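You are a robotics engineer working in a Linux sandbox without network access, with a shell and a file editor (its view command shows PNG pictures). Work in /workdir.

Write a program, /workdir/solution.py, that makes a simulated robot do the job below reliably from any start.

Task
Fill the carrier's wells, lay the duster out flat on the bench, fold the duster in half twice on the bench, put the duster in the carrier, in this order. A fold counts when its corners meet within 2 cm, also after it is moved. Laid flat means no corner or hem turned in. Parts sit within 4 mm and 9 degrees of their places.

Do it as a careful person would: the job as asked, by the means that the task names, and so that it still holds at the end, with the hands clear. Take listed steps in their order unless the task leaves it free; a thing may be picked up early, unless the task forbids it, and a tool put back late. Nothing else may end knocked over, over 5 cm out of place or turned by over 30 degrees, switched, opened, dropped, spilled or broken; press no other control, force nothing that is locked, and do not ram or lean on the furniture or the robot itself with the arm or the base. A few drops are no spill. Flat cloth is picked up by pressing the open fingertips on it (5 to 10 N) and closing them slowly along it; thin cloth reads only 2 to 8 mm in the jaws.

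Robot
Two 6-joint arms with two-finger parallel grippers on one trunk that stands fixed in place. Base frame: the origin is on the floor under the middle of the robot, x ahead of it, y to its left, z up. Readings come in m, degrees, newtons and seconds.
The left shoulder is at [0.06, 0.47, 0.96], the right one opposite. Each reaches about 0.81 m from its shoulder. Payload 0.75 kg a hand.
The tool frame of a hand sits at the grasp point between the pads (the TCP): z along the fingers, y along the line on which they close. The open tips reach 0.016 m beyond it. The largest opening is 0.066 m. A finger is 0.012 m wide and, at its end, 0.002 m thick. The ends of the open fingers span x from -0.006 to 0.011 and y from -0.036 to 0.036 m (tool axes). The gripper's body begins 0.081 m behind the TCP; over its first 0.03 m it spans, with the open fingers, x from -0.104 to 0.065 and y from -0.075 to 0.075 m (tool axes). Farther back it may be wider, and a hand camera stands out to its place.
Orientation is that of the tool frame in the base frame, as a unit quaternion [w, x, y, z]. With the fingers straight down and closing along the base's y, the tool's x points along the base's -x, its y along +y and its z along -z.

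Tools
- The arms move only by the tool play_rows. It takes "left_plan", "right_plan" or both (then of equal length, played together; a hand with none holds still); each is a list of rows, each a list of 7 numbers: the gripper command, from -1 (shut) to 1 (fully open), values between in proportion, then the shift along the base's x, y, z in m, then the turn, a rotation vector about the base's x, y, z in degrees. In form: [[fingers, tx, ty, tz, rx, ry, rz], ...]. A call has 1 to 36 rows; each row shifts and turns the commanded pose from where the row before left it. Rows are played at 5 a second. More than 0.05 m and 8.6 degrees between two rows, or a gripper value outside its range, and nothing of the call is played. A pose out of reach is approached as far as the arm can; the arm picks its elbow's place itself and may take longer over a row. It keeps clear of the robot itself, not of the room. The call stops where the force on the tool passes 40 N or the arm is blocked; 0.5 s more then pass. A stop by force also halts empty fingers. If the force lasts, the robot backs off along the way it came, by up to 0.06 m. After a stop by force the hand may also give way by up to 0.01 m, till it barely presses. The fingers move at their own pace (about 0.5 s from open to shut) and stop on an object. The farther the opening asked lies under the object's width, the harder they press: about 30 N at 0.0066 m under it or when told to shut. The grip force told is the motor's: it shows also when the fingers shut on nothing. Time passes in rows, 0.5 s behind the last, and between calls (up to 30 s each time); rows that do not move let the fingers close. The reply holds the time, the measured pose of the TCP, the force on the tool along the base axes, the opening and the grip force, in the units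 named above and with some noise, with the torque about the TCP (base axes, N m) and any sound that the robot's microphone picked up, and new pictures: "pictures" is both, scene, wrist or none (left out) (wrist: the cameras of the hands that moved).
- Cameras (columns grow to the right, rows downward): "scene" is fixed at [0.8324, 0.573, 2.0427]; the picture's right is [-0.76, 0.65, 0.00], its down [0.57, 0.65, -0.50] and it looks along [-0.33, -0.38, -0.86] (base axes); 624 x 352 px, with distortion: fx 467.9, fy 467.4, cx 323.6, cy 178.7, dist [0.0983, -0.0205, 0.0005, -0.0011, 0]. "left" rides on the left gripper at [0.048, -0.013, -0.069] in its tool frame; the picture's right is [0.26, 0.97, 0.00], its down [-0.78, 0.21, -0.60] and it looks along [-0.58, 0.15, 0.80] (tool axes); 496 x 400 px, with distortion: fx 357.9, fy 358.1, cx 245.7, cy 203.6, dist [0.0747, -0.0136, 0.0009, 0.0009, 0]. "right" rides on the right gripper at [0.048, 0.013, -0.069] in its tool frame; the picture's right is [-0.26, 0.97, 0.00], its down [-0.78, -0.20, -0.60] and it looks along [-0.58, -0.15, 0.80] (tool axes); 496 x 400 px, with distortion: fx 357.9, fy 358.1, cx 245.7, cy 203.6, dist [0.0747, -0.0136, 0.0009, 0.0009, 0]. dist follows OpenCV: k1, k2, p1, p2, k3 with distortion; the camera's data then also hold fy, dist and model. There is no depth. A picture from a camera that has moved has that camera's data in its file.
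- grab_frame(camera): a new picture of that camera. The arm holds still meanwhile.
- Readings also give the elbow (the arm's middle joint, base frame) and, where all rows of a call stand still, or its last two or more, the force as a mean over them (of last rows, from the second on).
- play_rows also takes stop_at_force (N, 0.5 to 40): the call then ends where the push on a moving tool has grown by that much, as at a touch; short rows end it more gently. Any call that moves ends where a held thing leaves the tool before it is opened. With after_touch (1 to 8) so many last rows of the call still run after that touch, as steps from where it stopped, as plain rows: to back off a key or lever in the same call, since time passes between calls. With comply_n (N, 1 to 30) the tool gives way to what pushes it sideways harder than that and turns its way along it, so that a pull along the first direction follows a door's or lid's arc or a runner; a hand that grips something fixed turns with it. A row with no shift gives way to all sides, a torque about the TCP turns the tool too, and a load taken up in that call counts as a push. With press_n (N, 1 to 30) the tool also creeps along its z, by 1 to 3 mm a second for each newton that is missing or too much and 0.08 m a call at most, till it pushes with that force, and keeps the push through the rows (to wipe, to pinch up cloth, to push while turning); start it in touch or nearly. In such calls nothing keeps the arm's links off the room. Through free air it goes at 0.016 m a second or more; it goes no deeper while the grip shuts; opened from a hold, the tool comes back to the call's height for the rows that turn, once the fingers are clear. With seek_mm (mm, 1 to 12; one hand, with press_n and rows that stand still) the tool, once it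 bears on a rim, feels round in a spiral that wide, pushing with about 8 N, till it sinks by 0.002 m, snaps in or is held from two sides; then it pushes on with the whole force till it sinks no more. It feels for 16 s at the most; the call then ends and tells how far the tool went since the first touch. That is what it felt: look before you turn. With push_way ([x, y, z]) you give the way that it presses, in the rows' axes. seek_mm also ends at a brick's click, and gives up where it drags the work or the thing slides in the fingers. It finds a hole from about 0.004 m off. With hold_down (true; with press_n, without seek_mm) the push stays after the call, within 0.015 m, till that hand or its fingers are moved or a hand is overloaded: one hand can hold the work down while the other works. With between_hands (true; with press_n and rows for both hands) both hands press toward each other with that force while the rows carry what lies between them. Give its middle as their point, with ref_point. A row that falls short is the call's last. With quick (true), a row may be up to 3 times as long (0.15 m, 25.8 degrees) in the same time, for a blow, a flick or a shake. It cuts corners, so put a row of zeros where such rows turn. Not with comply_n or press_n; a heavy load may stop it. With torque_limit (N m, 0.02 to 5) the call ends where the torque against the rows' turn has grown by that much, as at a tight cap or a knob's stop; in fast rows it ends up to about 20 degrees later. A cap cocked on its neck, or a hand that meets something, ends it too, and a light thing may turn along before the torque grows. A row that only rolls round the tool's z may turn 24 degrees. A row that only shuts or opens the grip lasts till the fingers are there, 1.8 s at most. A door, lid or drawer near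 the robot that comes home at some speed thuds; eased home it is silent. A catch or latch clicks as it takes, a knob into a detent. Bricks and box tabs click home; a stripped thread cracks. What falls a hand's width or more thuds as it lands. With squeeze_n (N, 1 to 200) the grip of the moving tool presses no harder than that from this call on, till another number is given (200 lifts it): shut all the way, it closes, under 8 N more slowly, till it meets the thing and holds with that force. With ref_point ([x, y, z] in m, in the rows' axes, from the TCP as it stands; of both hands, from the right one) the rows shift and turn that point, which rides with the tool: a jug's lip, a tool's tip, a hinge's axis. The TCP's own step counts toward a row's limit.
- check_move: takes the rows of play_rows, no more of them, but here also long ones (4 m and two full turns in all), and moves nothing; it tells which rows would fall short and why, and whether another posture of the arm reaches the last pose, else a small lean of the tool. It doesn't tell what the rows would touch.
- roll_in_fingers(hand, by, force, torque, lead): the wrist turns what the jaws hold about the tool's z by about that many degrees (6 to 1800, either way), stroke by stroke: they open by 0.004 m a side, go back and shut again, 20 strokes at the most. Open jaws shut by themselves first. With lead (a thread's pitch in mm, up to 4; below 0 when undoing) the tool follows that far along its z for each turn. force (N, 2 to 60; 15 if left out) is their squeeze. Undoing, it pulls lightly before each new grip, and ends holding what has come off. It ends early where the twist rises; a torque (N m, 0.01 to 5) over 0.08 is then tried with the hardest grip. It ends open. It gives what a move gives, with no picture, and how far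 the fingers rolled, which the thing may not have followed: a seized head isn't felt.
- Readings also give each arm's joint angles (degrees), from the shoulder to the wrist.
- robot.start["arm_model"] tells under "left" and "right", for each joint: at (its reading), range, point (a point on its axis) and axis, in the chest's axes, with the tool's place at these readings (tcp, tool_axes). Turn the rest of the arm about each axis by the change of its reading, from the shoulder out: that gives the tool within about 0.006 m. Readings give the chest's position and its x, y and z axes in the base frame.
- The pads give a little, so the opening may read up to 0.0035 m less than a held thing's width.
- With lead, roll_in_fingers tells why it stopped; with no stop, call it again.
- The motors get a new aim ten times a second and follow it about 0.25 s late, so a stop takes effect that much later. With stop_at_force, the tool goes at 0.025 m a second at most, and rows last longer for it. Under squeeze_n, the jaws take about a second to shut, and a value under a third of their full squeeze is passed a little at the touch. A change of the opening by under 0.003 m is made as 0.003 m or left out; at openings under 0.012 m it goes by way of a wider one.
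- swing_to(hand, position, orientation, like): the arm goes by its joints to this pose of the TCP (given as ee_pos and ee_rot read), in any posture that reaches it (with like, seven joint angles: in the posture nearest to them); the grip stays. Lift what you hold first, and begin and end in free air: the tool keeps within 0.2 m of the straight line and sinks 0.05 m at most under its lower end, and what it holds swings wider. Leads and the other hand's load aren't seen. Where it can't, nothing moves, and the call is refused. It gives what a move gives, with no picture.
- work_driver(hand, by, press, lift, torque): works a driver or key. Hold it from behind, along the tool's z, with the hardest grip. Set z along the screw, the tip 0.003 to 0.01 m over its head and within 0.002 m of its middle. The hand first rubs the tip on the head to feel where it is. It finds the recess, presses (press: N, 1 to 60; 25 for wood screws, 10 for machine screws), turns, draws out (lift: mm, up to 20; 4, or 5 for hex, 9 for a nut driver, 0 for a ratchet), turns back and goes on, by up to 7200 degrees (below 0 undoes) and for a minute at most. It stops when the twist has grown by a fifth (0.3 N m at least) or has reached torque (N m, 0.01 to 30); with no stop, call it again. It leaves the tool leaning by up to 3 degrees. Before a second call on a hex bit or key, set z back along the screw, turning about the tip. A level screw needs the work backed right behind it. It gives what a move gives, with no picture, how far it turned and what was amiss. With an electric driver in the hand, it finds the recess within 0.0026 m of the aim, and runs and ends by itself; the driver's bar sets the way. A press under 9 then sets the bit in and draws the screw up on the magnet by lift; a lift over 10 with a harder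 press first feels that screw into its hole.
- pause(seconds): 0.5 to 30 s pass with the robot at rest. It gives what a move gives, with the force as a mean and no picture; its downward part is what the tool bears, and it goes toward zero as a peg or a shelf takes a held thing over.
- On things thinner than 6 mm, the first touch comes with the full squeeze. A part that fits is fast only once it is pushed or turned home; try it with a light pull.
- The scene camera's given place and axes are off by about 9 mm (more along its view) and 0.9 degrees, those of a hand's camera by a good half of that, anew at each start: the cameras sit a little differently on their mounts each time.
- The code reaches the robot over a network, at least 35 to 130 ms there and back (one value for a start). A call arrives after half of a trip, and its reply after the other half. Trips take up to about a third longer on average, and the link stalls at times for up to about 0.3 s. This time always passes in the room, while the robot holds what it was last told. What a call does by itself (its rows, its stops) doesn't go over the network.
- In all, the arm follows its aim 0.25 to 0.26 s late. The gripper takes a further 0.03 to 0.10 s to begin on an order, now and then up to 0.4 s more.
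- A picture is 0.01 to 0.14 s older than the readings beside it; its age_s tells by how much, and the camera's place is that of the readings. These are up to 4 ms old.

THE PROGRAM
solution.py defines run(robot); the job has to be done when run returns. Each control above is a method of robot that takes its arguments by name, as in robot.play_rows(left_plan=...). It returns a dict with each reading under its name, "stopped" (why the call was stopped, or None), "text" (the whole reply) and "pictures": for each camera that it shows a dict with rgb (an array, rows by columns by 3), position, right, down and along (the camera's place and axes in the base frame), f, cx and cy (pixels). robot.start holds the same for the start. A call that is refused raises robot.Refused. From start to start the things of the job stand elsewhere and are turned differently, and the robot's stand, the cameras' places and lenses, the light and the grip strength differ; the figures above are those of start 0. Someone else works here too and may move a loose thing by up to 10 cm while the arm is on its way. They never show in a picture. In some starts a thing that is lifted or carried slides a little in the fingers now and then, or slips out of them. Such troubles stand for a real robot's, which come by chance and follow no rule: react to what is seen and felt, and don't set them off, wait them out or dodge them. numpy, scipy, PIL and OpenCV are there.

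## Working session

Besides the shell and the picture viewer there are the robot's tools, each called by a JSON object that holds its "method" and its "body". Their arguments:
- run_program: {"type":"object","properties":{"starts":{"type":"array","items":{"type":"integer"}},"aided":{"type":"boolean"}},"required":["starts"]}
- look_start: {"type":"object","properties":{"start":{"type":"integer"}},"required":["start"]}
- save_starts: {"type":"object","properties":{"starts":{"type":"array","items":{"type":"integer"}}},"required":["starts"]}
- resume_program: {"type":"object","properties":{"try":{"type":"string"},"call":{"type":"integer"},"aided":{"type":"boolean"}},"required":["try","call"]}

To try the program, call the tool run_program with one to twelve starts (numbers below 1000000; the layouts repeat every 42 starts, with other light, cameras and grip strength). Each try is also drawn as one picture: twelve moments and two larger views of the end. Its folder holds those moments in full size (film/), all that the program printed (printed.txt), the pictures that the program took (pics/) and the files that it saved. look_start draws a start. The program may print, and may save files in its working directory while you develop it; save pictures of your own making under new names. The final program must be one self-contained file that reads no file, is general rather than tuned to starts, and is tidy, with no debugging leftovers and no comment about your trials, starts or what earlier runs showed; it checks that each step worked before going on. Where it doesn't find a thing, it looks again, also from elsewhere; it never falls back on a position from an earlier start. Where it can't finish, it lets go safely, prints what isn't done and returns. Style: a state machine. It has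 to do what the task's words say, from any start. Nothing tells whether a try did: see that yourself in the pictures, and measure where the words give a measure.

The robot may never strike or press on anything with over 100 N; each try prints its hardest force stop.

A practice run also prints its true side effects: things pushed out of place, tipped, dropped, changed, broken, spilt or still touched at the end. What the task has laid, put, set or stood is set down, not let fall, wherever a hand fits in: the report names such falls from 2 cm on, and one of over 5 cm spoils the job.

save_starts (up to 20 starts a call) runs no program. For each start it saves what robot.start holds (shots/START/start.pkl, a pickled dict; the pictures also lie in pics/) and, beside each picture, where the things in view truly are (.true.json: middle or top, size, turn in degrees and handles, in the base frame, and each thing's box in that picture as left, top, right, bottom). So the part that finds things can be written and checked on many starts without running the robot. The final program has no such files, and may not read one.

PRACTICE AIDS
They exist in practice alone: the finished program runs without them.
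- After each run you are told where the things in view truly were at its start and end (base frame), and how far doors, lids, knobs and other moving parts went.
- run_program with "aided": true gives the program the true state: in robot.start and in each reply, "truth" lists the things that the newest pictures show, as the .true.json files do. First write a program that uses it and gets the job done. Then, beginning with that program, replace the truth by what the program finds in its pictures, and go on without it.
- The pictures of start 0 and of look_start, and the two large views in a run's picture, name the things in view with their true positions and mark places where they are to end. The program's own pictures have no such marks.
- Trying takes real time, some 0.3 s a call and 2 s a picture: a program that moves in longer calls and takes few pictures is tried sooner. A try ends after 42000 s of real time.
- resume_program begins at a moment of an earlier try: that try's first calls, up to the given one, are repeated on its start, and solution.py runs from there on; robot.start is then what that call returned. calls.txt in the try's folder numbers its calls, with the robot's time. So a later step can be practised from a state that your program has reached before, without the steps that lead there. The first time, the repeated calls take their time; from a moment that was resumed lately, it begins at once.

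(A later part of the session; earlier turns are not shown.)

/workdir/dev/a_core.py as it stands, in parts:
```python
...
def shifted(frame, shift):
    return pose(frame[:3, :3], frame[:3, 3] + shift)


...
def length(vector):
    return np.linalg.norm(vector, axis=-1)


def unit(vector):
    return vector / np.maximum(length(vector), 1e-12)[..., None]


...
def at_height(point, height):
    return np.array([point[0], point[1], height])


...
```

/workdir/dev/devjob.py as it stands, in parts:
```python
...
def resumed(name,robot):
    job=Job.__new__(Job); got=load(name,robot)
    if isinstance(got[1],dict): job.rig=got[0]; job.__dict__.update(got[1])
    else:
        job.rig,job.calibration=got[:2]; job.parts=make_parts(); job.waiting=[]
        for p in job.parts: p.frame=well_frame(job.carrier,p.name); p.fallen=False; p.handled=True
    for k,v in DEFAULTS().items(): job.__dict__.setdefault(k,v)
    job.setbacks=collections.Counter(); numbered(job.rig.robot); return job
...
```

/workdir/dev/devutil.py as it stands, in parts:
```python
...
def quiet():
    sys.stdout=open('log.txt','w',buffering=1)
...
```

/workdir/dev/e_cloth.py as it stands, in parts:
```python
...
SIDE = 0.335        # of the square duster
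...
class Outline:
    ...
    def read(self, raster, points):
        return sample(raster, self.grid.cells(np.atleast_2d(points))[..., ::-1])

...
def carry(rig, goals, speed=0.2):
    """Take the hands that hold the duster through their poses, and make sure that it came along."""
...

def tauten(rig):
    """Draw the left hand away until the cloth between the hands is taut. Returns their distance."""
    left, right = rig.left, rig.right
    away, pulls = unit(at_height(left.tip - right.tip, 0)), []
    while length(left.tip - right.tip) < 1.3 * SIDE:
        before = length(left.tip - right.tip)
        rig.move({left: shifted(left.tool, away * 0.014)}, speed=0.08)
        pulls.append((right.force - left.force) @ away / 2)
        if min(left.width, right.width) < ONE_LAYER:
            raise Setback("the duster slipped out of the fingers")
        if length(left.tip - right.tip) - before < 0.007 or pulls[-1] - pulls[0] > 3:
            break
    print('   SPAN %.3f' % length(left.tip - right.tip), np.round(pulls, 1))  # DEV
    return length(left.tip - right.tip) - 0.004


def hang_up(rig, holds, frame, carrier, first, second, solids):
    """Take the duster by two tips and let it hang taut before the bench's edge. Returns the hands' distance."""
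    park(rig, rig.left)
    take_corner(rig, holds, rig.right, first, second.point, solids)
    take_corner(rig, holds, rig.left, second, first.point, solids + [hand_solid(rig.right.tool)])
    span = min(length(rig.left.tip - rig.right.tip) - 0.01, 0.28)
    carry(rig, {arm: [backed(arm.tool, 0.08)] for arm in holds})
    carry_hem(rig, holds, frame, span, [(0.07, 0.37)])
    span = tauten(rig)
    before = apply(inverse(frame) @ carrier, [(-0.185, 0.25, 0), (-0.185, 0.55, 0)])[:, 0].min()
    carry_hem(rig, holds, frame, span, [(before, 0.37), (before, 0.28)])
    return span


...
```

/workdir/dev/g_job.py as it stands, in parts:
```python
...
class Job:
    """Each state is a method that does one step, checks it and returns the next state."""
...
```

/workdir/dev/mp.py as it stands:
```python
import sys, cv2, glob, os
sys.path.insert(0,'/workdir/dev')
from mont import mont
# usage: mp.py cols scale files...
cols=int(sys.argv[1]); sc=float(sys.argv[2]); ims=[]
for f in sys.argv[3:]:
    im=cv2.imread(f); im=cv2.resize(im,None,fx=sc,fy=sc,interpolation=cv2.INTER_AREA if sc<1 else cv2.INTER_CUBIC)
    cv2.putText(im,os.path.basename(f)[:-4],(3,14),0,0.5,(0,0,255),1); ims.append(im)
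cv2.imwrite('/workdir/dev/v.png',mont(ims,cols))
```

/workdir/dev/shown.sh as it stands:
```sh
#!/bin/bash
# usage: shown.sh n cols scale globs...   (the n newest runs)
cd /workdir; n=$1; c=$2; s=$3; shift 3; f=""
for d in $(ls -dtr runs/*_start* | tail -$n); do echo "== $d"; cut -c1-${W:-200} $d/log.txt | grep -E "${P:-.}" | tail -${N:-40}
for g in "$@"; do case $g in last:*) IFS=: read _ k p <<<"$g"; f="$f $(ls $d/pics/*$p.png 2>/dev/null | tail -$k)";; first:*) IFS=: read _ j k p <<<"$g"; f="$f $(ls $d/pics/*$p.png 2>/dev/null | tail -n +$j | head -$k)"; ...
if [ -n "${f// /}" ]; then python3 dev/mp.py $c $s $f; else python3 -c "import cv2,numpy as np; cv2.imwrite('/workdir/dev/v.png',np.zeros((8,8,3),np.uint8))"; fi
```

{"method": "resume_program", "body": {"try": "075_start13", "call": 398, "aided": true}}

```text
start 13: the program crashed; ended at 717 s after 35 calls; force stops 0; side effects: none; picture: runs/078_start13/film.png
truly, at the start (base frame, m): screen spray middle [0.601, -0.429, 0.796], turned -87.0 degrees; contact cleaner middle [0.593, -0.299, 0.791], turned -87.0 degrees; dusting brush middle [0.585, -0.174, 0.784], turned -87.0 degrees; heat paste middle [0.605, -0.494, 0.767], turned -87.0 degrees; solder dispenser middle [0.597, -0.364, 0.775], turned -87.0 degrees; fuse pack middle [0.589, -0.234, 0.77], turned -87.0 degrees; duster middle [0.482, 0.097, 0.761], its own corners [[0.456, 0.102, 0.741], [0.404, 0.032, 0.761], [0.609, 0.074, 0.741], [0.515, 0.204, 0.742]], 24% lying open; bench top [0.582, -0.272, 0.74], turned -88.0 degrees; carrier top [0.395, -0.292, 0.744], turned -88.0 degrees; house-call carrier middle [0.397, -0.357, 0.757], turned -88.0 degrees; long steel tray middle [0.595, -0.334, 0.746], turned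 -87.0 degrees
truly, at the end (base frame, m): screen spray middle [0.473, -0.434, 0.796], turned -135.0 degrees; contact cleaner middle [0.475, -0.498, 0.791], turned -103.0 degrees; dusting brush middle [0.404, -0.436, 0.784], turned -144.0 degrees; heat paste middle [0.407, -0.499, 0.767], turned 175.0 degrees; solder dispenser middle [0.335, -0.439, 0.775], turned -95.0 degrees; fuse pack middle [0.336, -0.502, 0.77], turned -88.0 degrees; duster middle [0.404, 0.0, 0.754], its own corners [[0.352, 0.11, 0.769], [0.592, -0.04, 0.76], [0.437, -0.017, 0.741], [0.373, 0.029, 0.741]], 42% lying open; bench top [0.582, -0.272, 0.74], turned -88.0 degrees; carrier top [0.396, -0.292, 0.744], turned -88.0 degrees; house-call carrier middle [0.398, -0.357, 0.757], turned -88.0 degrees; folded blue t-shirt middle [0.484, -0.759, 0.769], turned -87.0 degrees; folded blue t-shirt middle [0.491, -0.766, 0.749], turned -90.0 degrees; long steel tray middle [0.595, -0.334, 0.746], turned -86.0 degrees
433 Traceback (most recent call last):
433   File "<frozen runpy>", line 203, in _run_module_as_main
433   File "<frozen runpy>", line 88, in _run_code
433   File "solution.py", line 4, in run
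    quiet(); job=resumed('cyc3_13',robot); job.folds=0; job.patience=2; job.open_duster=lambda:None; job.run(job.fold_first)
                                                                                                     ~~~~~~~^^^^^^^^^^^^^^^^
433   File "/workdir/dev/g_job.py", line 32, in run
    state = state()
433   File "/workdir/dev/g_job.py", line 150, in inspect_duster
    checkpoint(self)  # DEV
    ~~~~~~~~~~^^^^^^
433   File "/workdir/dev/devjob.py", line 26, in checkpoint
    os.makedirs('ck',exist_ok=True); pickle.dump((rig,d),__import__('gzip').open('ck/%d.pkl.gz'%rob.n,'wb',1)); rig.robot=rob; rig.reply=rep
                                     ~~~~~~~~~~~^^^^^^^^^^^^^^^^^^^^^^^^^^^^^^^^^^^^^^^^^^^^^^^^^^^^^^^^^^^^^^
433 AttributeError: Can't get local object 'run.<locals>.<lambda>'
```

```bash
cd /workdir; P='^[0-9]+ +([^c ]|c[^a])' W=185 N=90 dev/shown.sh 1 5 0.65 'top_*.png' 'near_*hem.png'
```

```text
== runs/078_start13
407    PINCH r t=671 tip [ 0.296 -0.049  0.765] lean 4 str 0.78 F [-0.9  1.  -3.1] w 2.6  
415    PINCH l t=684 tip [0.295 0.234 0.765] lean 5 str 0.53 F [-0.3  0.  -3.1] w 1.9  
421    STOP row 1 (left hand): the held thing left the tool; the commanded pose is now the 
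422 fold_first: the duster slipped out of the fingers
422    release at 0.330 0.020
433    SHAPE area 0.0459 sides [246. 239. 343. 144.] corners [-25.   2. -52. -16.] strays [-18. -41. -39. -18.] [11.  5.  5. 10.] at [0.2467 0.0141]
433    TRUE open 0.42 top 0.793 pairs(01 12 23 30 02 13) [283. 158.  79.  88. 155. 230.] z [29. 20.  1.  1.]
```

View /workdir/dev/v.png

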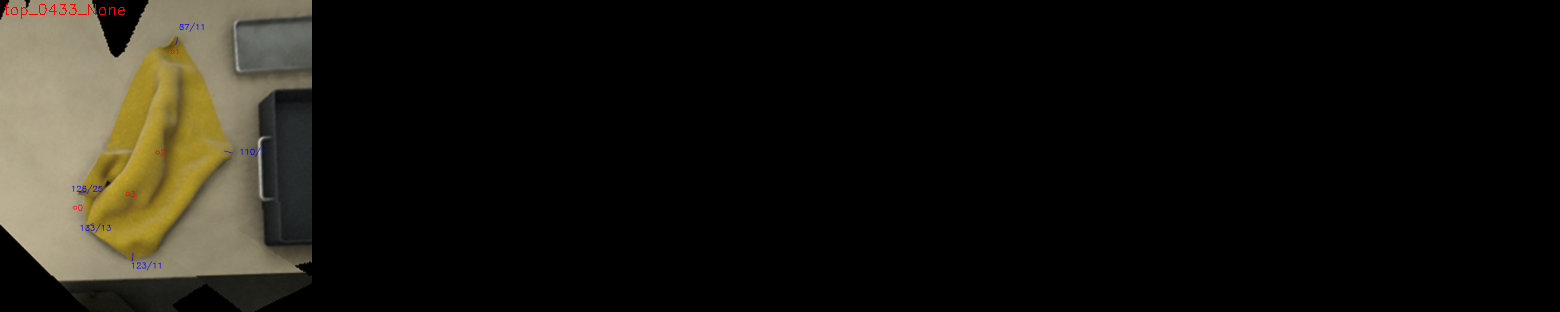

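```bash
cd /workdir/dev; python3 - <<'EOF'
s=open('e_cloth.py').read()
a=s.index('def tauten('); b=s.index('def hang_up(')
s=s[:a]+'''def tauten(rig, span):
    """Draw the left hand away, to a hem's length or until the cloth between the hands is taut. Returns their distance."""
    left, right = rig.left, rig.right
    away, pulls = unit(at_height(left.tip - right.tip, 0)), []
    while span < SIDE - 0.058 and len(pulls) < 20:
        before = length(left.tip - right.tip)
        carry(rig, {left: [shifted(left.tool, away * 0.012)]}, speed=0.08)
        pulls.append((right.force - left.force) @ away / 2)
        span = length(left.tip - right.tip)
        print('   SPAN %.3f gain %.3f pull %.1f' % (span, span - before, pulls[-1]))  # DEV
        if span - before < 0.006 or pulls[-1] - pulls[0] > 2.5:
            return span - 0.008
    return span


'''+s[b:]
s=s.replace("span = min(length(rig.left.tip - rig.right.tip) - 0.01, 0.28)","span = min(length(rig.left.tip - rig.right.tip) - 0.003, SIDE - 0.04)")
s=s.replace("span = tauten(rig)","span = tauten(rig, span)")
open('e_cloth.py','w').write(s)
EOF
cat > ../solution.py <<'EOF'
import sys; sys.path.insert(0,'/workdir/dev')
from devjob import *
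def run(robot):
    quiet(); job=resumed('cyc3_13',robot); job.folds=0; job.patience=3; Job.open_duster=lambda s:None; job.run(job.fold_first)
EOF
```

```text
(no output)
```

{"method": "resume_program", "body": {"try": "075_start13", "call": 398, "aided": true}}

```text
start 13: the program ran to its end; ended at 748 s after 58 calls; force stops 0; side effects: none; picture: runs/079_start13/film.png
truly, at the start (base frame, m): screen spray middle [0.601, -0.429, 0.796], turned -87.0 degrees; contact cleaner middle [0.593, -0.299, 0.791], turned -87.0 degrees; dusting brush middle [0.585, -0.174, 0.784], turned -87.0 degrees; heat paste middle [0.605, -0.494, 0.767], turned -87.0 degrees; solder dispenser middle [0.597, -0.364, 0.775], turned -87.0 degrees; fuse pack middle [0.589, -0.234, 0.77], turned -87.0 degrees; duster middle [0.482, 0.097, 0.761], its own corners [[0.456, 0.102, 0.741], [0.404, 0.032, 0.761], [0.609, 0.074, 0.741], [0.515, 0.204, 0.742]], 24% lying open; bench top [0.582, -0.272, 0.74], turned -88.0 degrees; carrier top [0.395, -0.292, 0.744], turned -88.0 degrees; house-call carrier middle [0.397, -0.357, 0.757], turned -88.0 degrees; long steel tray middle [0.595, -0.334, 0.746], turned -87.0 degrees
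truly, at the end (base frame, m): screen spray middle [0.473, -0.434, 0.796], turned -135.0 degrees; contact cleaner middle [0.475, -0.498, 0.791], turned -103.0 degrees; dusting brush middle [0.404, -0.436, 0.784], turned -144.0 degrees; heat paste middle [0.407, -0.499, 0.767], turned 175.0 degrees; solder dispenser middle [0.335, -0.439, 0.775], turned -95.0 degrees; fuse pack middle [0.336, -0.502, 0.77], turned -88.0 degrees; duster middle [0.419, 0.081, 0.741], its own corners [[0.25, 0.246, 0.741], [0.267, -0.081, 0.741], [0.586, -0.084, 0.741], [0.585, 0.249, 0.741]], 99% lying open; bench top [0.582, -0.272, 0.74], turned -88.0 degrees; carrier top [0.396, -0.292, 0.744], turned -88.0 degrees; house-call carrier middle [0.398, -0.357, 0.757], turned -88.0 degrees; folded blue t-shirt middle [0.484, -0.759, 0.769], turned -87.0 degrees; folded blue t-shirt middle [0.491, -0.766, 0.749], turned -90.0 degrees; long steel tray middle [0.595, -0.334, 0.746], turned -86.0 degrees
```

```bash
cd /workdir; P='^[0-9]+ +([^c ]|c[^a])' W=185 N=90 dev/shown.sh 1 5 0.65 'top_*.png' 'near_*hem.png'
```

```text
== runs/079_start13
407    PINCH r t=671 tip [ 0.297 -0.051  0.764] lean 4 str 0.78 F [ 1.6  0.7 -3.8] w 2.4  
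415    STOP row 2 (left hand): the held thing left the tool; the commanded pose is now the 
416    PINCH l t=684 tip [0.291 0.233 0.765] lean 4 str 0.53 F [ 0.59 -0.74  0.37] w 0.0  slipped
428    STOP row 2 (left hand): the held thing left the tool; the commanded pose is now the 
429    PINCH l t=705 tip [0.298 0.228 0.765] lean 4 str 0.55 F [ 0.5  -0.55  0.87] w 0.0  slipped
441    PINCH l t=724 tip [0.295 0.226 0.763] lean 4 str 0.55 F [-0.4 -0.6 -3.3] w 0.8  
445 fold_first: the fingers got no hold of the duster
456    SHAPE area 0.1090 sides [320. 335. 337. 329.] corners [-9. -3. -4. -7.] strays [-3. -1. -4. -7.] [5. 4. 3. 4.] at [ 0.2736 -0.0848]
456    TRUE open 0.99 top 0.754 pairs(01 12 23 30 02 13) [327. 319. 333. 335. 471. 458.] z [1. 1. 1. 1.]
456 STATE folds None t=748
```

View /workdir/dev/v.png

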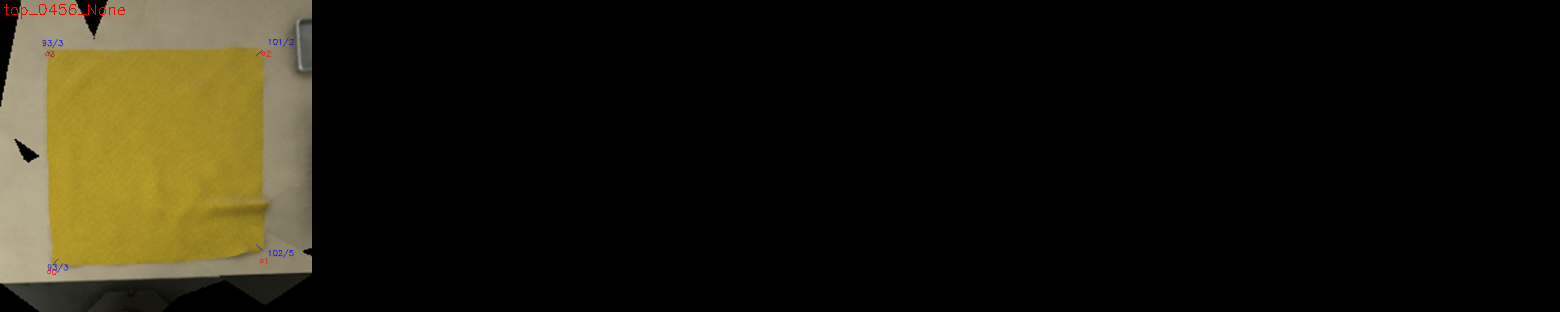

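```bash
cd /workdir/dev; cat a_core.py
```

```text
import collections
import itertools

import cv2
import numpy as np
from scipy import ndimage
from scipy.optimize import least_squares
from scipy.spatial.transform import Rotation

BENCH = 0.740       # height of the bench's top
UP = np.array([0.0, 0.0, 1.0])
OPENING = 0.066     # of the fully open fingers
TIP = np.array([0.003, 0.0, 0.016])     # middle of the fingertips, in the tool frame


class Setback(Exception):
    """A step did not work out."""


# ---------------------------------------------------------------- geometry

def turn(vector):
    """Rotation matrix of a rotation vector (radians)."""
    return cv2.Rodrigues(np.asarray(vector, float))[0]


def turn_of(matrix):
    """Rotation vector (radians) of a rotation matrix."""
    return Rotation.from_matrix(matrix).as_rotvec()


def spin(degrees):
    return turn(UP * np.radians(degrees))


def pose(rotation=None, position=(0, 0, 0)):
    frame = np.eye(4)
    if rotation is not None:
        frame[:3, :3] = rotation
    frame[:3, 3] = position
    return frame


def shifted(frame, shift):
    return pose(frame[:3, :3], frame[:3, 3] + shift)


def nudged(frame, step):
    """The frame turned about its own origin by step[:3] and shifted by step[3:]."""
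    return pose(turn(step[:3]) @ frame[:3, :3], frame[:3, 3] + step[3:])


def gap(frame, goal):
    """The step with which nudged() takes frame to goal."""
    return np.r_[turn_of(goal[:3, :3] @ frame[:3, :3].T), goal[:3, 3] - frame[:3, 3]]


def apply(frame, points):
    return np.asarray(points, float) @ frame[:3, :3].T + frame[:3, 3]


def inverse(frame):
    return pose(frame[:3, :3].T, -frame[:3, :3].T @ frame[:3, 3])


def length(vector):
    return np.linalg.norm(vector, axis=-1)


def unit(vector):
    return vector / np.maximum(length(vector), 1e-12)[..., None]


def bearing(vector):
    return np.degrees(np.arctan2(vector[1], vector[0]))


def way(degrees):
    return spin(degrees)[:, 0]


def wrap(degrees, period=360):
    return (degrees + period / 2) % period - period / 2


def at_height(point, height):
    return np.array([point[0], point[1], height])


def hand(yaw, lean=0.0, toward=None):
    """Fingers down with the camera looking along yaw; then the tips lean toward a bearing."""
    axis = np.cross(way(yaw if toward is None else toward), UP)
    return turn(axis * np.radians(lean)) @ spin(yaw) @ np.diag([-1.0, 1.0, -1.0])


def holding(rotation, point, local=TIP):
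    """The tool pose that brings a point of the tool to a point in the room."""
    return pose(rotation, np.asarray(point, float) - rotation @ local)


def between(first, last, count):
    step = gap(first, last)
    return [nudged(first, step * (i + 1) / count) for i in range(count)]


def soften(errors, scale):
    """Errors whose squares make a robust cost."""
    return np.sign(errors) * np.sqrt(np.log1p((errors / scale) ** 2)) * scale


# ---------------------------------------------------------------- pictures

class View:
    """A picture with its lens and the place it was taken from."""

    def __init__(self, picture):
        self.rgb = np.asarray(picture["rgb"], np.float32)
        u, _, vt = np.linalg.svd(np.array([picture[k] for k in ("right", "down", "along")], float).T)
        self.told = self.pose = pose(u @ vt, picture["position"])
        self.focal = np.array([picture["f"], picture.get("fy", picture["f"])], float)
        self.centre = np.array([picture["cx"], picture["cy"]], float)
        self.dist = np.array(picture.get("dist", np.zeros(5)), float)
        self.size = np.array(self.rgb.shape[1::-1])
        self.clear = np.ones(self.rgb.shape[:2], bool)      # not hidden by the fingers
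        self.joints = self.tool = None

    @property
    def eye(self):
        return self.pose[:3, 3]

    def pixels(self, points, camera=None):
        local = apply(inverse(self.pose if camera is None else camera), points)
        x, y = np.moveaxis(local[..., :2] / np.maximum(local[..., 2:], 1e-3), -1, 0)
        k1, k2, p1, p2, k3 = self.dist
        r2 = np.minimum(x * x + y * y, 2.0)
        k = 1 + r2 * (k1 + r2 * (k2 + r2 * k3))
        bent = [x * k + 2 * p1 * x * y + p2 * (r2 + 2 * x * x), y * k + p1 * (r2 + 2 * y * y) + 2 * p2 * x * y]
        return np.clip(np.stack(bent, -1) * self.focal + self.centre, -1e4, 1e4)

    def rays(self, pixels):
        """Directions of pixels in the camera's frame."""
        lens = np.array([[self.focal[0], 0, self.centre[0]], [0, self.focal[1], self.centre[1]], [0, 0, 1]])
        flat = cv2.undistortPoints(np.asarray(pixels, float).reshape(-1, 1, 2), lens, self.dist).reshape(-1, 2)
        return np.c_[flat, np.ones(len(flat))]

    def on_level(self, pixels, height):
        rays = self.rays(pixels) @ self.pose[:3, :3].T
        return self.eye + rays * ((height - self.eye[2]) / np.minimum(rays[:, 2], -1e-3))[:, None]

    def sees(self, pixels):
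        inside = ((pixels >= 2) & (pixels <= self.size - 3)).all(-1)
        index = np.clip(np.rint(pixels), 0, self.size - 1).astype(int)
        return inside & self.clear[index[..., 1], index[..., 0]]


def sample(image, pixels):
    return ndimage.map_coordinates(image, [pixels[..., 1], pixels[..., 0]], order=1, mode="nearest")


def blur(image, sigma):
    return cv2.GaussianBlur(image, (0, 0), sigma)


def peaks(scores):
    """Place (fractional index) and height of each row's highest score."""
    rows, best = np.arange(len(scores)), scores[:, 1:-1].argmax(1) + 1
    a, b, c = scores[rows, best - 1], scores[rows, best], scores[rows, best + 1]
    return best + np.clip(0.5 * (a - c) / np.minimum(a - 2 * b + c, -1e-6), -1, 1), b


class Grid:
    """A level raster over the bench; rows run along x, columns along y."""

    def __init__(self, low, high, step):
        self.low, self.step = np.array(low[:2], float), step
        self.shape = tuple(np.ceil((np.array(high[:2]) - self.low) / step).astype(int))

    def points(self, height):
        cells = np.moveaxis(np.indices(self.shape), 0, -1)
        return np.concatenate([self.place(cells), np.full(self.shape + (1,), height)], -1)

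    def place(self, cells):
        return self.low + np.asarray(cells) * self.step

    def cells(self, points):
        return (np.asarray(points)[..., :2] - self.low) / self.step

    def unwarp(self, view, image, height):
        """The image as seen from straight above, and where the view covers it."""
        pixels = view.pixels(self.points(height)).astype(np.float32)
        flat = cv2.remap(image, pixels[..., 0], pixels[..., 1], cv2.INTER_LINEAR, borderMode=cv2.BORDER_REPLICATE)
        return flat, view.sees(pixels)


# ---------------------------------------------------------------- the fingers in a hand's picture

def finger_corners(width):
    """Near and far corner of each fingertip, in the tool frame."""
    return np.array([[x, side * width / 2, 0.016] for side in (1, -1) for x in (0.0089, -0.0016)])


def finger_edges(width):
    """For each finger its near side, its end and its far side, as (from, to) in the tool frame."""
    corners, edges = finger_corners(width).reshape(2, 2, 3), []
    for side, (near, far) in zip((1, -1), corners):
        edges += [(near, near + 0.024 * np.array([0.222, 0.37 * side, -1])), (near, far),
                  (far, far + 0.03 * np.array([-0.313, 0.075 * side, -1]))]
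    return np.array(edges)


def hide_fingers(view, width):
    hidden = np.zeros(view.clear.shape, np.uint8)
    camera = inverse(view.tool) @ view.pose
    for near, _, far in finger_edges(width).reshape(2, 3, 2, 3):
        tips, sides = view.pixels(np.array([near, far]), camera).transpose(1, 0, 2)
        ends = tips + 900 * unit(sides - tips)
        outline = np.array([ends[0], tips[0], tips[1], ends[1]]).astype(np.int32)
        cv2.fillPoly(hidden, [outline], 1)
    view.clear = cv2.dilate(hidden, np.ones((7, 7), np.uint8)) == 0


def find_fingertips(view, mount, width):
    """Rays to the four corners of the fingertips, or None where the background hides them."""
    light = blur(view.rgb.mean(2), 0.8)
    edges = finger_edges(width)
    points = edges[:, :1] + np.linspace(0.12, 0.88, 12)[None, :, None] * (edges[:, 1:] - edges[:, :1])

    def outline(step):
        pixels = view.pixels(points, nudged(mount, step))
        normals = unit(pixels[:, -1] - pixels[:, 0])[:, ::-1] * [1, -1]
        inside = pixels.reshape(2, -1, 2).mean(1).repeat(3, 0)
        normals *= np.sign(((pixels.mean(1) - inside) * normals).sum(1))[:, None]
        return pixels.reshape(-1, 2), normals.repeat(12, 0)

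    step = np.zeros(6)
    for span in (45, 25, 12, 6, 4):
        pixels, normals = outline(step)
        offsets = np.arange(-span - 1, span + 1.01, 0.5)
        values = sample(light, pixels[:, None] + offsets[None, :, None] * normals[:, None])
        index, rise = peaks(values[:, 4:] - values[:, :-4])
        found, good = pixels + (index * 0.5 - span)[:, None] * normals, rise > 12

        def misfit(trial):
            guess, across = outline(trial)
            errors = ((guess - found) * across).sum(1) * good
            return np.r_[soften(errors, span / 5) / 0.5, trial[:3] / 0.015, trial[3:] / 0.006]
        step = least_squares(misfit, step, method="lm").x
    lines = []
    for edge, usable in zip(found.reshape(6, 12, 2), good.reshape(6, 12)):
        if usable.sum() < 8:
            return None
        rays = view.rays(edge[usable])
        dx, dy, x, y = cv2.fitLine(np.float32(rays[:, :2] * 400), cv2.DIST_HUBER, 0.3, 1e-3, 1e-3).ravel()
        lines.append(np.array([-dy, dx, (dy * x - dx * y) / 400]))
        if np.median(abs(rays @ lines[-1])) > 0.001:
            return None
    rays = np.array([np.cross(lines[i], lines[i + 1]) for i in (0, 1, 3, 4)])
    rays /= rays[:, 2:]
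    fitted = apply(inverse(nudged(mount, step)), finger_corners(width))
    return rays if abs(fitted / fitted[:, 2:] - rays).max() < 0.007 else None


# ---------------------------------------------------------------- the carrier

DECK = 0.025        # height of the wells' deck over the bench
FLOOR = 0.004       # of the wells' and the compartment's floor
WELLS = {           # in the carrier's frame: middle, half sizes of the painted ring, weights of its colour
    "screen spray": ((0.073, -0.079), (0.0211, 0), (0.2, 0.2, 0.2)),
    "contact cleaner": ((0.073, -0.1414), (0.0238, 0), (1, -0.5, -0.5)),
    "dusting brush": ((0.004, -0.079), (0.0172, 0), (1, 0, -1)),
    "heat paste": ((0.004, -0.1414), (0.0273, 0), (-1, 0, 1)),
    "solder dispenser": ((-0.065, -0.079), (0.0148, 0), (-0.6, 1, -0.4)),
    "fuse pack": ((-0.065, -0.1414), (0.0136, 0.0234), (0.5, 0, -0.5)),
}
WELLS_MIDDLE = np.array([0.004, -0.110, DECK])
COMPARTMENT = np.array([0.0, 0.065, FLOOR])


def carrier_at(x, y, yaw):
    return pose(turn(UP * yaw), (x, y, BENCH))


def well_ring(name):
    """Points along a well's ring and their outward normals, in the carrier's frame."""
    middle, (a, b), _ = WELLS[name]
    if b:
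        long, short = np.linspace(-0.8, 0.8, 12), np.linspace(-0.7, 0.7, 8)
        points = np.r_[np.c_[np.full(12, a), long * b], np.c_[short * a, np.full(8, b)]]
        normals = np.r_[np.tile([1.0, 0], (12, 1)), np.tile([0, 1.0], (8, 1))]
        points, normals = np.r_[points, -points], np.r_[normals, -normals]
    else:
        angles = np.arange(40) * np.pi / 20
        normals = np.c_[np.cos(angles), np.sin(angles)]
        points = a * normals
    return np.c_[points + middle, np.full(40, DECK)], np.c_[normals, np.zeros(40)]


def ring_colour(view, name):
    return view.rgb @ np.float32(WELLS[name][2])


def search_carrier(view, low, high, yaws):
    """The carrier's frame, as it seems in this view, where the pattern of the rings fits best."""
    grid = Grid(low, high, 0.002)
    ridges = {}
    for name in WELLS:
        flat, seen = grid.unwarp(view, ring_colour(view, name), BENCH + DECK)
        ridge = blur(flat, 0.8) - blur(flat, 2.0)
        ridges[name] = np.clip(ridge, -2.5, 2.5) * seen
    best, found = -np.inf, None
    for scale in (0.9, 0.95, 1.0, 1.05, 1.1):
        def response(name, yaw):
            kernel = np.zeros((37, 37), np.float32)
            ring = (well_ring(name)[0] - [*WELLS[name][0], DECK]) @ spin(yaw).T * scale / grid.step
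            np.add.at(kernel, tuple(np.rint(ring[:, :2] + 18).astype(int).T), 1 / len(ring))
            return cv2.filter2D(ridges[name], -1, kernel, borderType=cv2.BORDER_CONSTANT)
        discs = {name: cv2.dilate(response(name, 0), np.ones((3, 3))) for name in WELLS if not WELLS[name][1][1]}
        for yaw in yaws:
            total = 0
            for name, (middle, _, _) in WELLS.items():
                scores = discs[name] if name in discs else cv2.dilate(response(name, yaw), np.ones((3, 3)))
                offset = spin(yaw)[:2, :2] @ (middle - WELLS_MIDDLE[:2]) * scale / grid.step
                total = total + cv2.warpAffine(scores, np.float32([[1, 0, -offset[1]], [0, 1, -offset[0]]]),
                                               scores.shape[::-1])
            total = blur(total, 1.0)
            if total.max() > best:
                best, found = total.max(), (scale, yaw, np.unravel_index(total.argmax(), total.shape))
    scale, yaw, cell = found
    middle = view.eye + (at_height(grid.place(cell), BENCH + DECK) - view.eye) / scale
    return holding(spin(yaw), middle, WELLS_MIDDLE), best


def fit_rings(view, carrier, spans=(0.008, 0.004, 0.002, 0.0015), trust=(0.1, 0.05)):
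    """The camera's pose in the carrier's frame, its weight matrix and how many ring points agree."""
    prior = camera = inverse(carrier) @ view.pose
    colours = {name: blur(ring_colour(view, name), 0.8) for name in WELLS}
    fine, side = 0.00025, 12
    for span in spans:
        marks, normals, rays = [], [], []
        offsets = np.arange(-span - side * fine, span + (side + 0.5) * fine, fine)
        for name in WELLS:
            points, outward = well_ring(name)
            pixels = view.pixels(points[:, None] + offsets[None, :, None] * outward[:, None], camera)
            values = ndimage.uniform_filter1d(sample(colours[name], pixels), 5, axis=1)
            middle, inner, outer = values[:, side:-side], values[:, :-2 * side], values[:, 2 * side:]
            index, _ = peaks(ndimage.gaussian_filter1d(middle - (inner + outer) / 2, 2, axis=1))
            height = (middle - np.maximum(inner, outer))[np.arange(40), np.rint(index).astype(int)]
            good = view.sees(pixels).all(1) & (height > max(4, 0.35 * np.percentile(height, 80)))
            if good.any():
                marks.append(points[good])
                normals.append(outward[good])
                rays.append(view.rays(view.pixels(points + (index * fine - span)[:, None] * outward, camera)[good]))
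        if sum(map(len, marks)) < 30:
            return None, None, 0
        marks, normals, rays = np.vstack(marks), np.vstack(normals), np.vstack(rays)

        def errors(step):
            trial = nudged(camera, step)
< truncated lines 360-365 >
...repeat(trust, 3)]
        fit = least_squares(misfit, np.zeros(6), method="lm")
        agreeing = int((abs(errors(fit.x)) < 0.7).sum())
        camera = nudged(camera, fit.x)
    spread = np.linalg.inv(fit.jac.T @ fit.jac) + np.diag(np.repeat([0.002, 0.0005], 3) ** 2)
    return camera, np.linalg.cholesky(np.linalg.inv(spread)).T, agreeing


# ---------------------------------------------------------------- the arms

def order(width):
    """The gripper command for an opening."""
    return np.clip(2 * np.asarray(width) / OPENING - 1, -1, 1)


class Arm:
    """One arm: its kinematics, the errors of its readings and the slack in its joints."""

    JOINTS = [0, 1, 3, 4, 5, 6]
    # Unknowns: joint offsets, base shift, camera mount (turn, shift), joint gains.
    USUAL = np.r_[np.radians([0, -1.25, 0.55, 0, 0, 0]), 0, 0, -0.006, [0] * 6, 0.002, -0.006, -0.011, 0.003, -0.011, -0.004]
    SPREAD = np.r_[np.radians([0.8, 0.5, 0.6, 3, 3, 3]), 0.01, 0.005, 0.003, [0.008] * 3, [0.005] * 3, [0.004] * 6]
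    TYPICAL = np.radians([0, 10, 95, 0, 70, 0])

    def __init__(self, side, start):
        self.side = side
        model = start["arm_model"][side]
        chest = pose(np.array(start["chest axes"], float).T, start["chest position"])
        self.zero = np.radians(model["at"])[self.JOINTS]
        self.limits = np.radians(model["range"])[self.JOINTS]
        self.axes = unit(np.array(model["axis"])[self.JOINTS] @ chest[:3, :3].T)
        self.pivots = apply(chest, np.array(model["point"])[self.JOINTS])
        u, _, vt = np.linalg.svd(np.array(model["tool_axes"]).T)
        self.rest = chest @ pose(u @ vt, model["tcp"])
        self.shoulder = self.pivots[1]
        self.span = length(self.pivots[2] - self.pivots[1]) + length(self.pivots[4] - self.pivots[2])
        self.wrist = apply(inverse(self.rest), self.pivots[4])
        self.errors = self.USUAL
        self.slack = np.zeros(6)
        self.grip = 1.0
        self.balance = np.ones(3, np.float32)       # of its camera's colours
        self.read(start)
        self.mount = inverse(self.chain(self.joints)[0]) @ View(start["pictures"][side]).told

    def read(self, reply):
        w, x, y, z = reply[self.side + "_ee_rot"]
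        told = pose(Rotation.from_quat([x, y, z, w]).as_matrix(), reply[self.side + "_ee_pos"])
        self.joints = self.solve(told, np.radians(reply[self.side + "_joint angles"])[self.JOINTS])
        self.width = reply[self.side + "_gripper_width"]
        self.force = np.array(reply.get(self.side + "_mean force", reply[self.side + "_ft_force"]))

    def chain(self, joints):
        """The tool's pose at these joint angles, and its Jacobian."""
        frame, axes, pivots = np.eye(4), np.empty((6, 3)), np.empty((6, 3))
        for i in range(6):
            axes[i], pivots[i] = frame[:3, :3] @ self.axes[i], apply(frame, self.pivots[i])
            rotation = turn(self.axes[i] * (joints[i] - self.zero[i]))
            frame = frame @ pose(rotation, self.pivots[i] - rotation @ self.pivots[i])
        tool = frame @ self.rest
        return tool, np.c_[axes, np.cross(axes, tool[:3, 3] - pivots)].T

    def solve(self, tool, joints):
        for _ in range(25):
            frame, jacobian = self.chain(joints)
            miss = gap(frame, tool)
            if abs(miss).max() < 1e-5:
                break
            step = np.linalg.solve(jacobian.T @ jacobian + 1e-5 * np.eye(6), jacobian.T @ miss)
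            joints = joints + step * min(1.0, 0.4 / abs(step).max())
        return joints

    def true_joints(self, joints, errors):
        return joints + errors[:6] + errors[15:] * (joints - self.TYPICAL)

    def tool_at(self, joints, errors=None):
        """Where the tool truly is when the joints read so."""
        errors = self.errors if errors is None else errors
        return shifted(self.chain(self.true_joints(joints, errors))[0], errors[6:9])

    def joints_for(self, tool, near):
        offsets, gains = self.errors[:6], self.errors[15:]
        joints = self.solve(shifted(tool, -self.errors[6:9]), self.true_joints(near, self.errors))
        return (joints - offsets + gains * self.TYPICAL) / (1 + gains)

    @property
    def tool(self):
        return self.tool_at(self.joints)

    @property
    def tip(self):
        return apply(self.tool, TIP)

    def camera_at(self, view, errors=None):
        errors = self.errors if errors is None else errors
        mount = inverse(self.chain(view.joints)[0]) @ view.told
        return self.tool_at(view.joints, errors) @ nudged(mount, errors[9:15])

    def toward(self, point):
        return bearing(np.asarray(point)[:2] - self.shoulder[:2])

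    def stretch(self, tool):
        """How much of its length the arm needs for this pose."""
        return length(apply(tool, self.wrist) - self.errors[6:9] - self.shoulder) / self.span

    def allows(self, joints):
        """Within the joints' ranges, and with the wrist well away from lying straight."""
        margin = np.radians(5)
        return bool((joints > self.limits[:, 0] + margin).all() and (joints < self.limits[:, 1] - margin).all()
                    and abs(joints[3]) < np.radians(90) and joints[4] > np.radians(12))

    def posture(self, tool):
        """The joint readings for a pose, or None if it is out of reach."""
        if not 0.33 < self.stretch(tool) < 0.975:
            return None
        heading = self.toward(apply(tool, self.wrist)) * self.axes[0][2]
        roll = wrap(self.toward(tool[:3, 3]) - bearing(tool[:3, 1]) + 90) * self.axes[0][2]
        joints = self.joints_for(tool, self.TYPICAL + np.radians([heading, 0, 0, 0, 0, roll]))
        return joints if abs(gap(self.tool_at(joints), tool)).max() < 1e-3 and self.allows(joints) else None

    def reaches(self, tool):
        return self.posture(tool) is not None

    def route(self, first, goal):
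        """Poses along the way to a goal: a straight line if the joints can follow it, else by the joints."""
        last = self.posture(goal)
        line, joints = between(self.tool_at(first), goal, 12), [first]
        for tool in line:
            joints.append(self.joints_for(tool, joints[-1]))
        straight = (all(map(self.allows, joints[2:])) and max(map(self.stretch, line)) < 0.985
                    and abs(np.diff(joints, axis=0)).max() < 0.5)
        if last is None or straight and abs(joints[-1] - last).max() < 0.01:
            return np.array(joints)
        return np.linspace(first, last, 13)

    def aiming(self, rotation, point, distance, spot=(0.0, -0.1)):
        """The tool pose that shows a point, at this distance, between the fingers."""
        mount = nudged(self.mount, self.errors[9:15])
        return holding(rotation, point, apply(mount, distance * unit(np.array([*spot, 1.0]))))

    def friction(self):
        """By how much each joint trails its command; the shoulder's share grows with the reach."""
        reach = length(self.tip[:2] - self.shoulder[:2])
        return np.radians([0.18, 0.25 + 1.15 * reach, 0.4, 0.2, 0.25, 0.2])

    def rows(self, tools, grips):
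        """Rows that take the tool through these true poses, allowing for the joints' friction."""
        joints, slack, friction = self.joints, self.slack, self.friction()
        command, rows = self.chain(joints + slack)[0], []
        for tool, grip in zip(tools, grips):
            if tool is not None:
                goal = self.joints_for(tool, joints)
                urge = np.clip((goal - joints) / np.radians(0.08), -1, 1)
                slack = slack + abs(urge) ** 2 * (np.sign(urge) * friction - slack)
                joints = goal
            step = gap(command, self.chain(joints + slack)[0])
            step /= max(1.0, length(step[:3]) / np.radians(8.5), length(step[3:]) / 0.049)
            command = nudged(command, step)
            rows.append([float(v) for v in (grip, *step[3:], *np.degrees(step[:3]))])
        return rows, (self.joints, joints + slack, slack)

    def catch_up(self, before, aim, slack):
        """After a move: a joint that was dragged along trails by its friction, the others by what is left."""
        friction = self.friction()
        dragged = (self.joints - before) * np.sign(slack) > np.radians(0.15)
        self.slack = np.clip(np.where(dragged, slack, aim - self.joints), -friction, friction)


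class Rig:
    """Both arms and the cameras, in true coordinates."""

    def __init__(self, robot):
        self.robot = robot
        self.left, self.right = Arm("left", robot.start), Arm("right", robot.start)
        self.arms = [self.left, self.right]
        self.reply = robot.start

    def other(self, arm):
        return self.left if arm is self.right else self.right

    def take(self, reply):
        self.reply = reply
        if "left the tool" in (reply["stopped"] or ""):
            self.reply = dict(reply, stopped="slipped")
            reply = self.robot.pause(seconds=1.5)       # the empty fingers shut meanwhile
        for arm in self.arms:
            arm.read(reply)

    def play(self, paths, grips=None, **options):
        """Play poses (None: stand still) row by row. Returns why it was stopped, or None."""
        count = max(map(len, paths.values()))
        for first in range(0, count, 36):
            plans, aims = {}, {}
            for arm, path in paths.items():
                tools = (list(path) + [None] * count)[:count][first:first + 36]
                orders = np.broadcast_to((grips or {}).get(arm, arm.grip), count)[first:first + 36]
                plans[arm.side + "_plan"], aims[arm] = arm.rows(tools, orders)
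                arm.grip = float(orders[-1])
            self.take(self.robot.play_rows(**plans, **options))
            for arm, aim in aims.items():
                arm.catch_up(*aim)
                if "measured one" in (self.reply["stopped"] or "") or self.reply["stopped"] == "slipped":
                    arm.slack = np.zeros(6)
            if self.reply["stopped"] or "out of reach" in self.reply["text"]:
                return self.reply["stopped"] or "out of reach"
        return None

    def move(self, goals, speed=0.15, **options):
        """Take each arm along straight lines through its poses, all in step."""
        goals = {arm: way_ if isinstance(way_, list) else [way_] for arm, way_ in goals.items()}
        paths, joints = {arm: [] for arm in goals}, {arm: arm.joints for arm in goals}
        for leg in zip(*goals.values()):
            routes = {arm: arm.route(joints[arm], goal) for arm, goal in zip(goals, leg)}
            count = 1
            for arm, route in routes.items():
                tools = [arm.tool_at(j) for j in route]
                steps = np.array([gap(a, b) for a, b in zip(tools, tools[1:])])
                need = np.maximum(length(steps[:, 3:]) / min(speed / 5, 0.042), length(steps[:, :3]) / np.radians(7))
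                count = max(count, int(np.ceil(need.max() * len(need))))
            for arm, route in routes.items():
                shares = np.arange(1, count + 1) / count * (len(route) - 1)
                along = np.array([np.interp(shares, np.arange(len(route)), column) for column in route.T]).T
                paths[arm] += [arm.tool_at(j) for j in along]
                joints[arm] = route[-1]
        return self.play(paths, **options)

    def settle(self, goals, within=0.001, tries=5):
        """Correct what friction and sag have left."""
        for _ in range(tries):
            misses = [gap(arm.tool, goal) for arm, goal in goals.items()]
            if all(length(m[3:]) < within and length(m[:3]) < within * 8 for m in misses):
                return
            if self.play({arm: [goal, None] for arm, goal in goals.items()}):
                return

    def set_grip(self, arm, width, **options):
        self.play({arm: [None] * 3}, {arm: order(width)}, **options)

    def look(self, arm):
        reply = self.robot.play_rows(**{arm.side + "_plan": [[arm.grip, 0, 0, 0, 0, 0, 0]]}, pictures="wrist")
        self.take(reply)
        view = View(reply["pictures"][arm.side])
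        view.rgb, view.joints, view.tool = view.rgb * arm.balance, arm.joints, arm.tool
        view.pose = arm.camera_at(view)
        hide_fingers(view, arm.width)
        return view

    def look_scene(self):
        return View(self.robot.grab_frame(camera="scene")["pictures"]["scene"])


class Calibration:
    """Finds the errors of the arms' readings, and the carrier, from views of its rings."""

    def __init__(self, rig):
        self.rig = rig
        self.sightings, self.fingertips = [], {}
        self.place = None       # x, y and yaw of the carrier

    @property
    def carrier(self):
        return carrier_at(*self.place)

    def add_fingertips(self, arm, view):
        rays = find_fingertips(view, arm.mount, arm.width)
        if rays is not None:
            self.fingertips[arm] = (rays, arm.width)
            self.solve()
        return rays is not None

    def add_rings(self, arm, view, low, high, yaws):
        seeming, _ = search_carrier(view, low, high, yaws)
        camera, weight, agreeing = fit_rings(view, seeming)
        if agreeing < 100 or length(turn_of((view.pose @ inverse(camera))[:3, :3])[:2]) > np.radians(12):
            return False
        if self.place is None:
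            seeming = view.pose @ inverse(camera)
            self.place = np.array([*seeming[:2, 3], np.radians(bearing(seeming[:3, 0]))])
        self.sightings.append((arm, view, camera, weight))
        deck = view.pixels(WELLS_MIDDLE + [(x, y, 0) for x in np.linspace(-0.1, 0.1, 20) for y in np.linspace(-0.06, 0.06, 12)], camera)
        grey = np.float32([np.median(sample(blur(view.rgb[..., k], 1.5), deck[view.sees(deck)])) for k in range(3)])
        arm.balance = arm.balance * (grey.mean() / grey) ** 0.5
        self.solve()
        return True

    def solve(self):
        arms, count = self.rig.arms, len(Arm.SPREAD)
        before = np.zeros(3) if self.place is None else self.place

        def misfit(unknowns):
            errors = dict(zip(arms, unknowns[3:].reshape(2, count)))
            into = inverse(carrier_at(*unknowns[:3]))
            terms = [unknowns[:3] - before] + [(errors[arm] - Arm.USUAL) / Arm.SPREAD for arm in arms]
            for arm, view, camera, weight in self.sightings:
                terms.append(soften(weight @ gap(camera, into @ arm.camera_at(view, errors[arm])), 4))
            for arm, (rays, width) in self.fingertips.items():
                corners = apply(inverse(nudged(arm.mount, errors[arm][9:15])), finger_corners(width))
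                terms.append(((corners / corners[:, 2:] - rays)[:, :2] / 0.002).ravel())
            return np.concatenate(terms)
        fit = least_squares(misfit, np.r_[before, arms[0].errors, arms[1].errors], method="lm", xtol=1e-4, ftol=1e-4)
        for arm, errors in zip(arms, fit.x[3:].reshape(2, count)):
            arm.errors = errors
        if self.place is not None:
            self.place = fit.x[:3]
```

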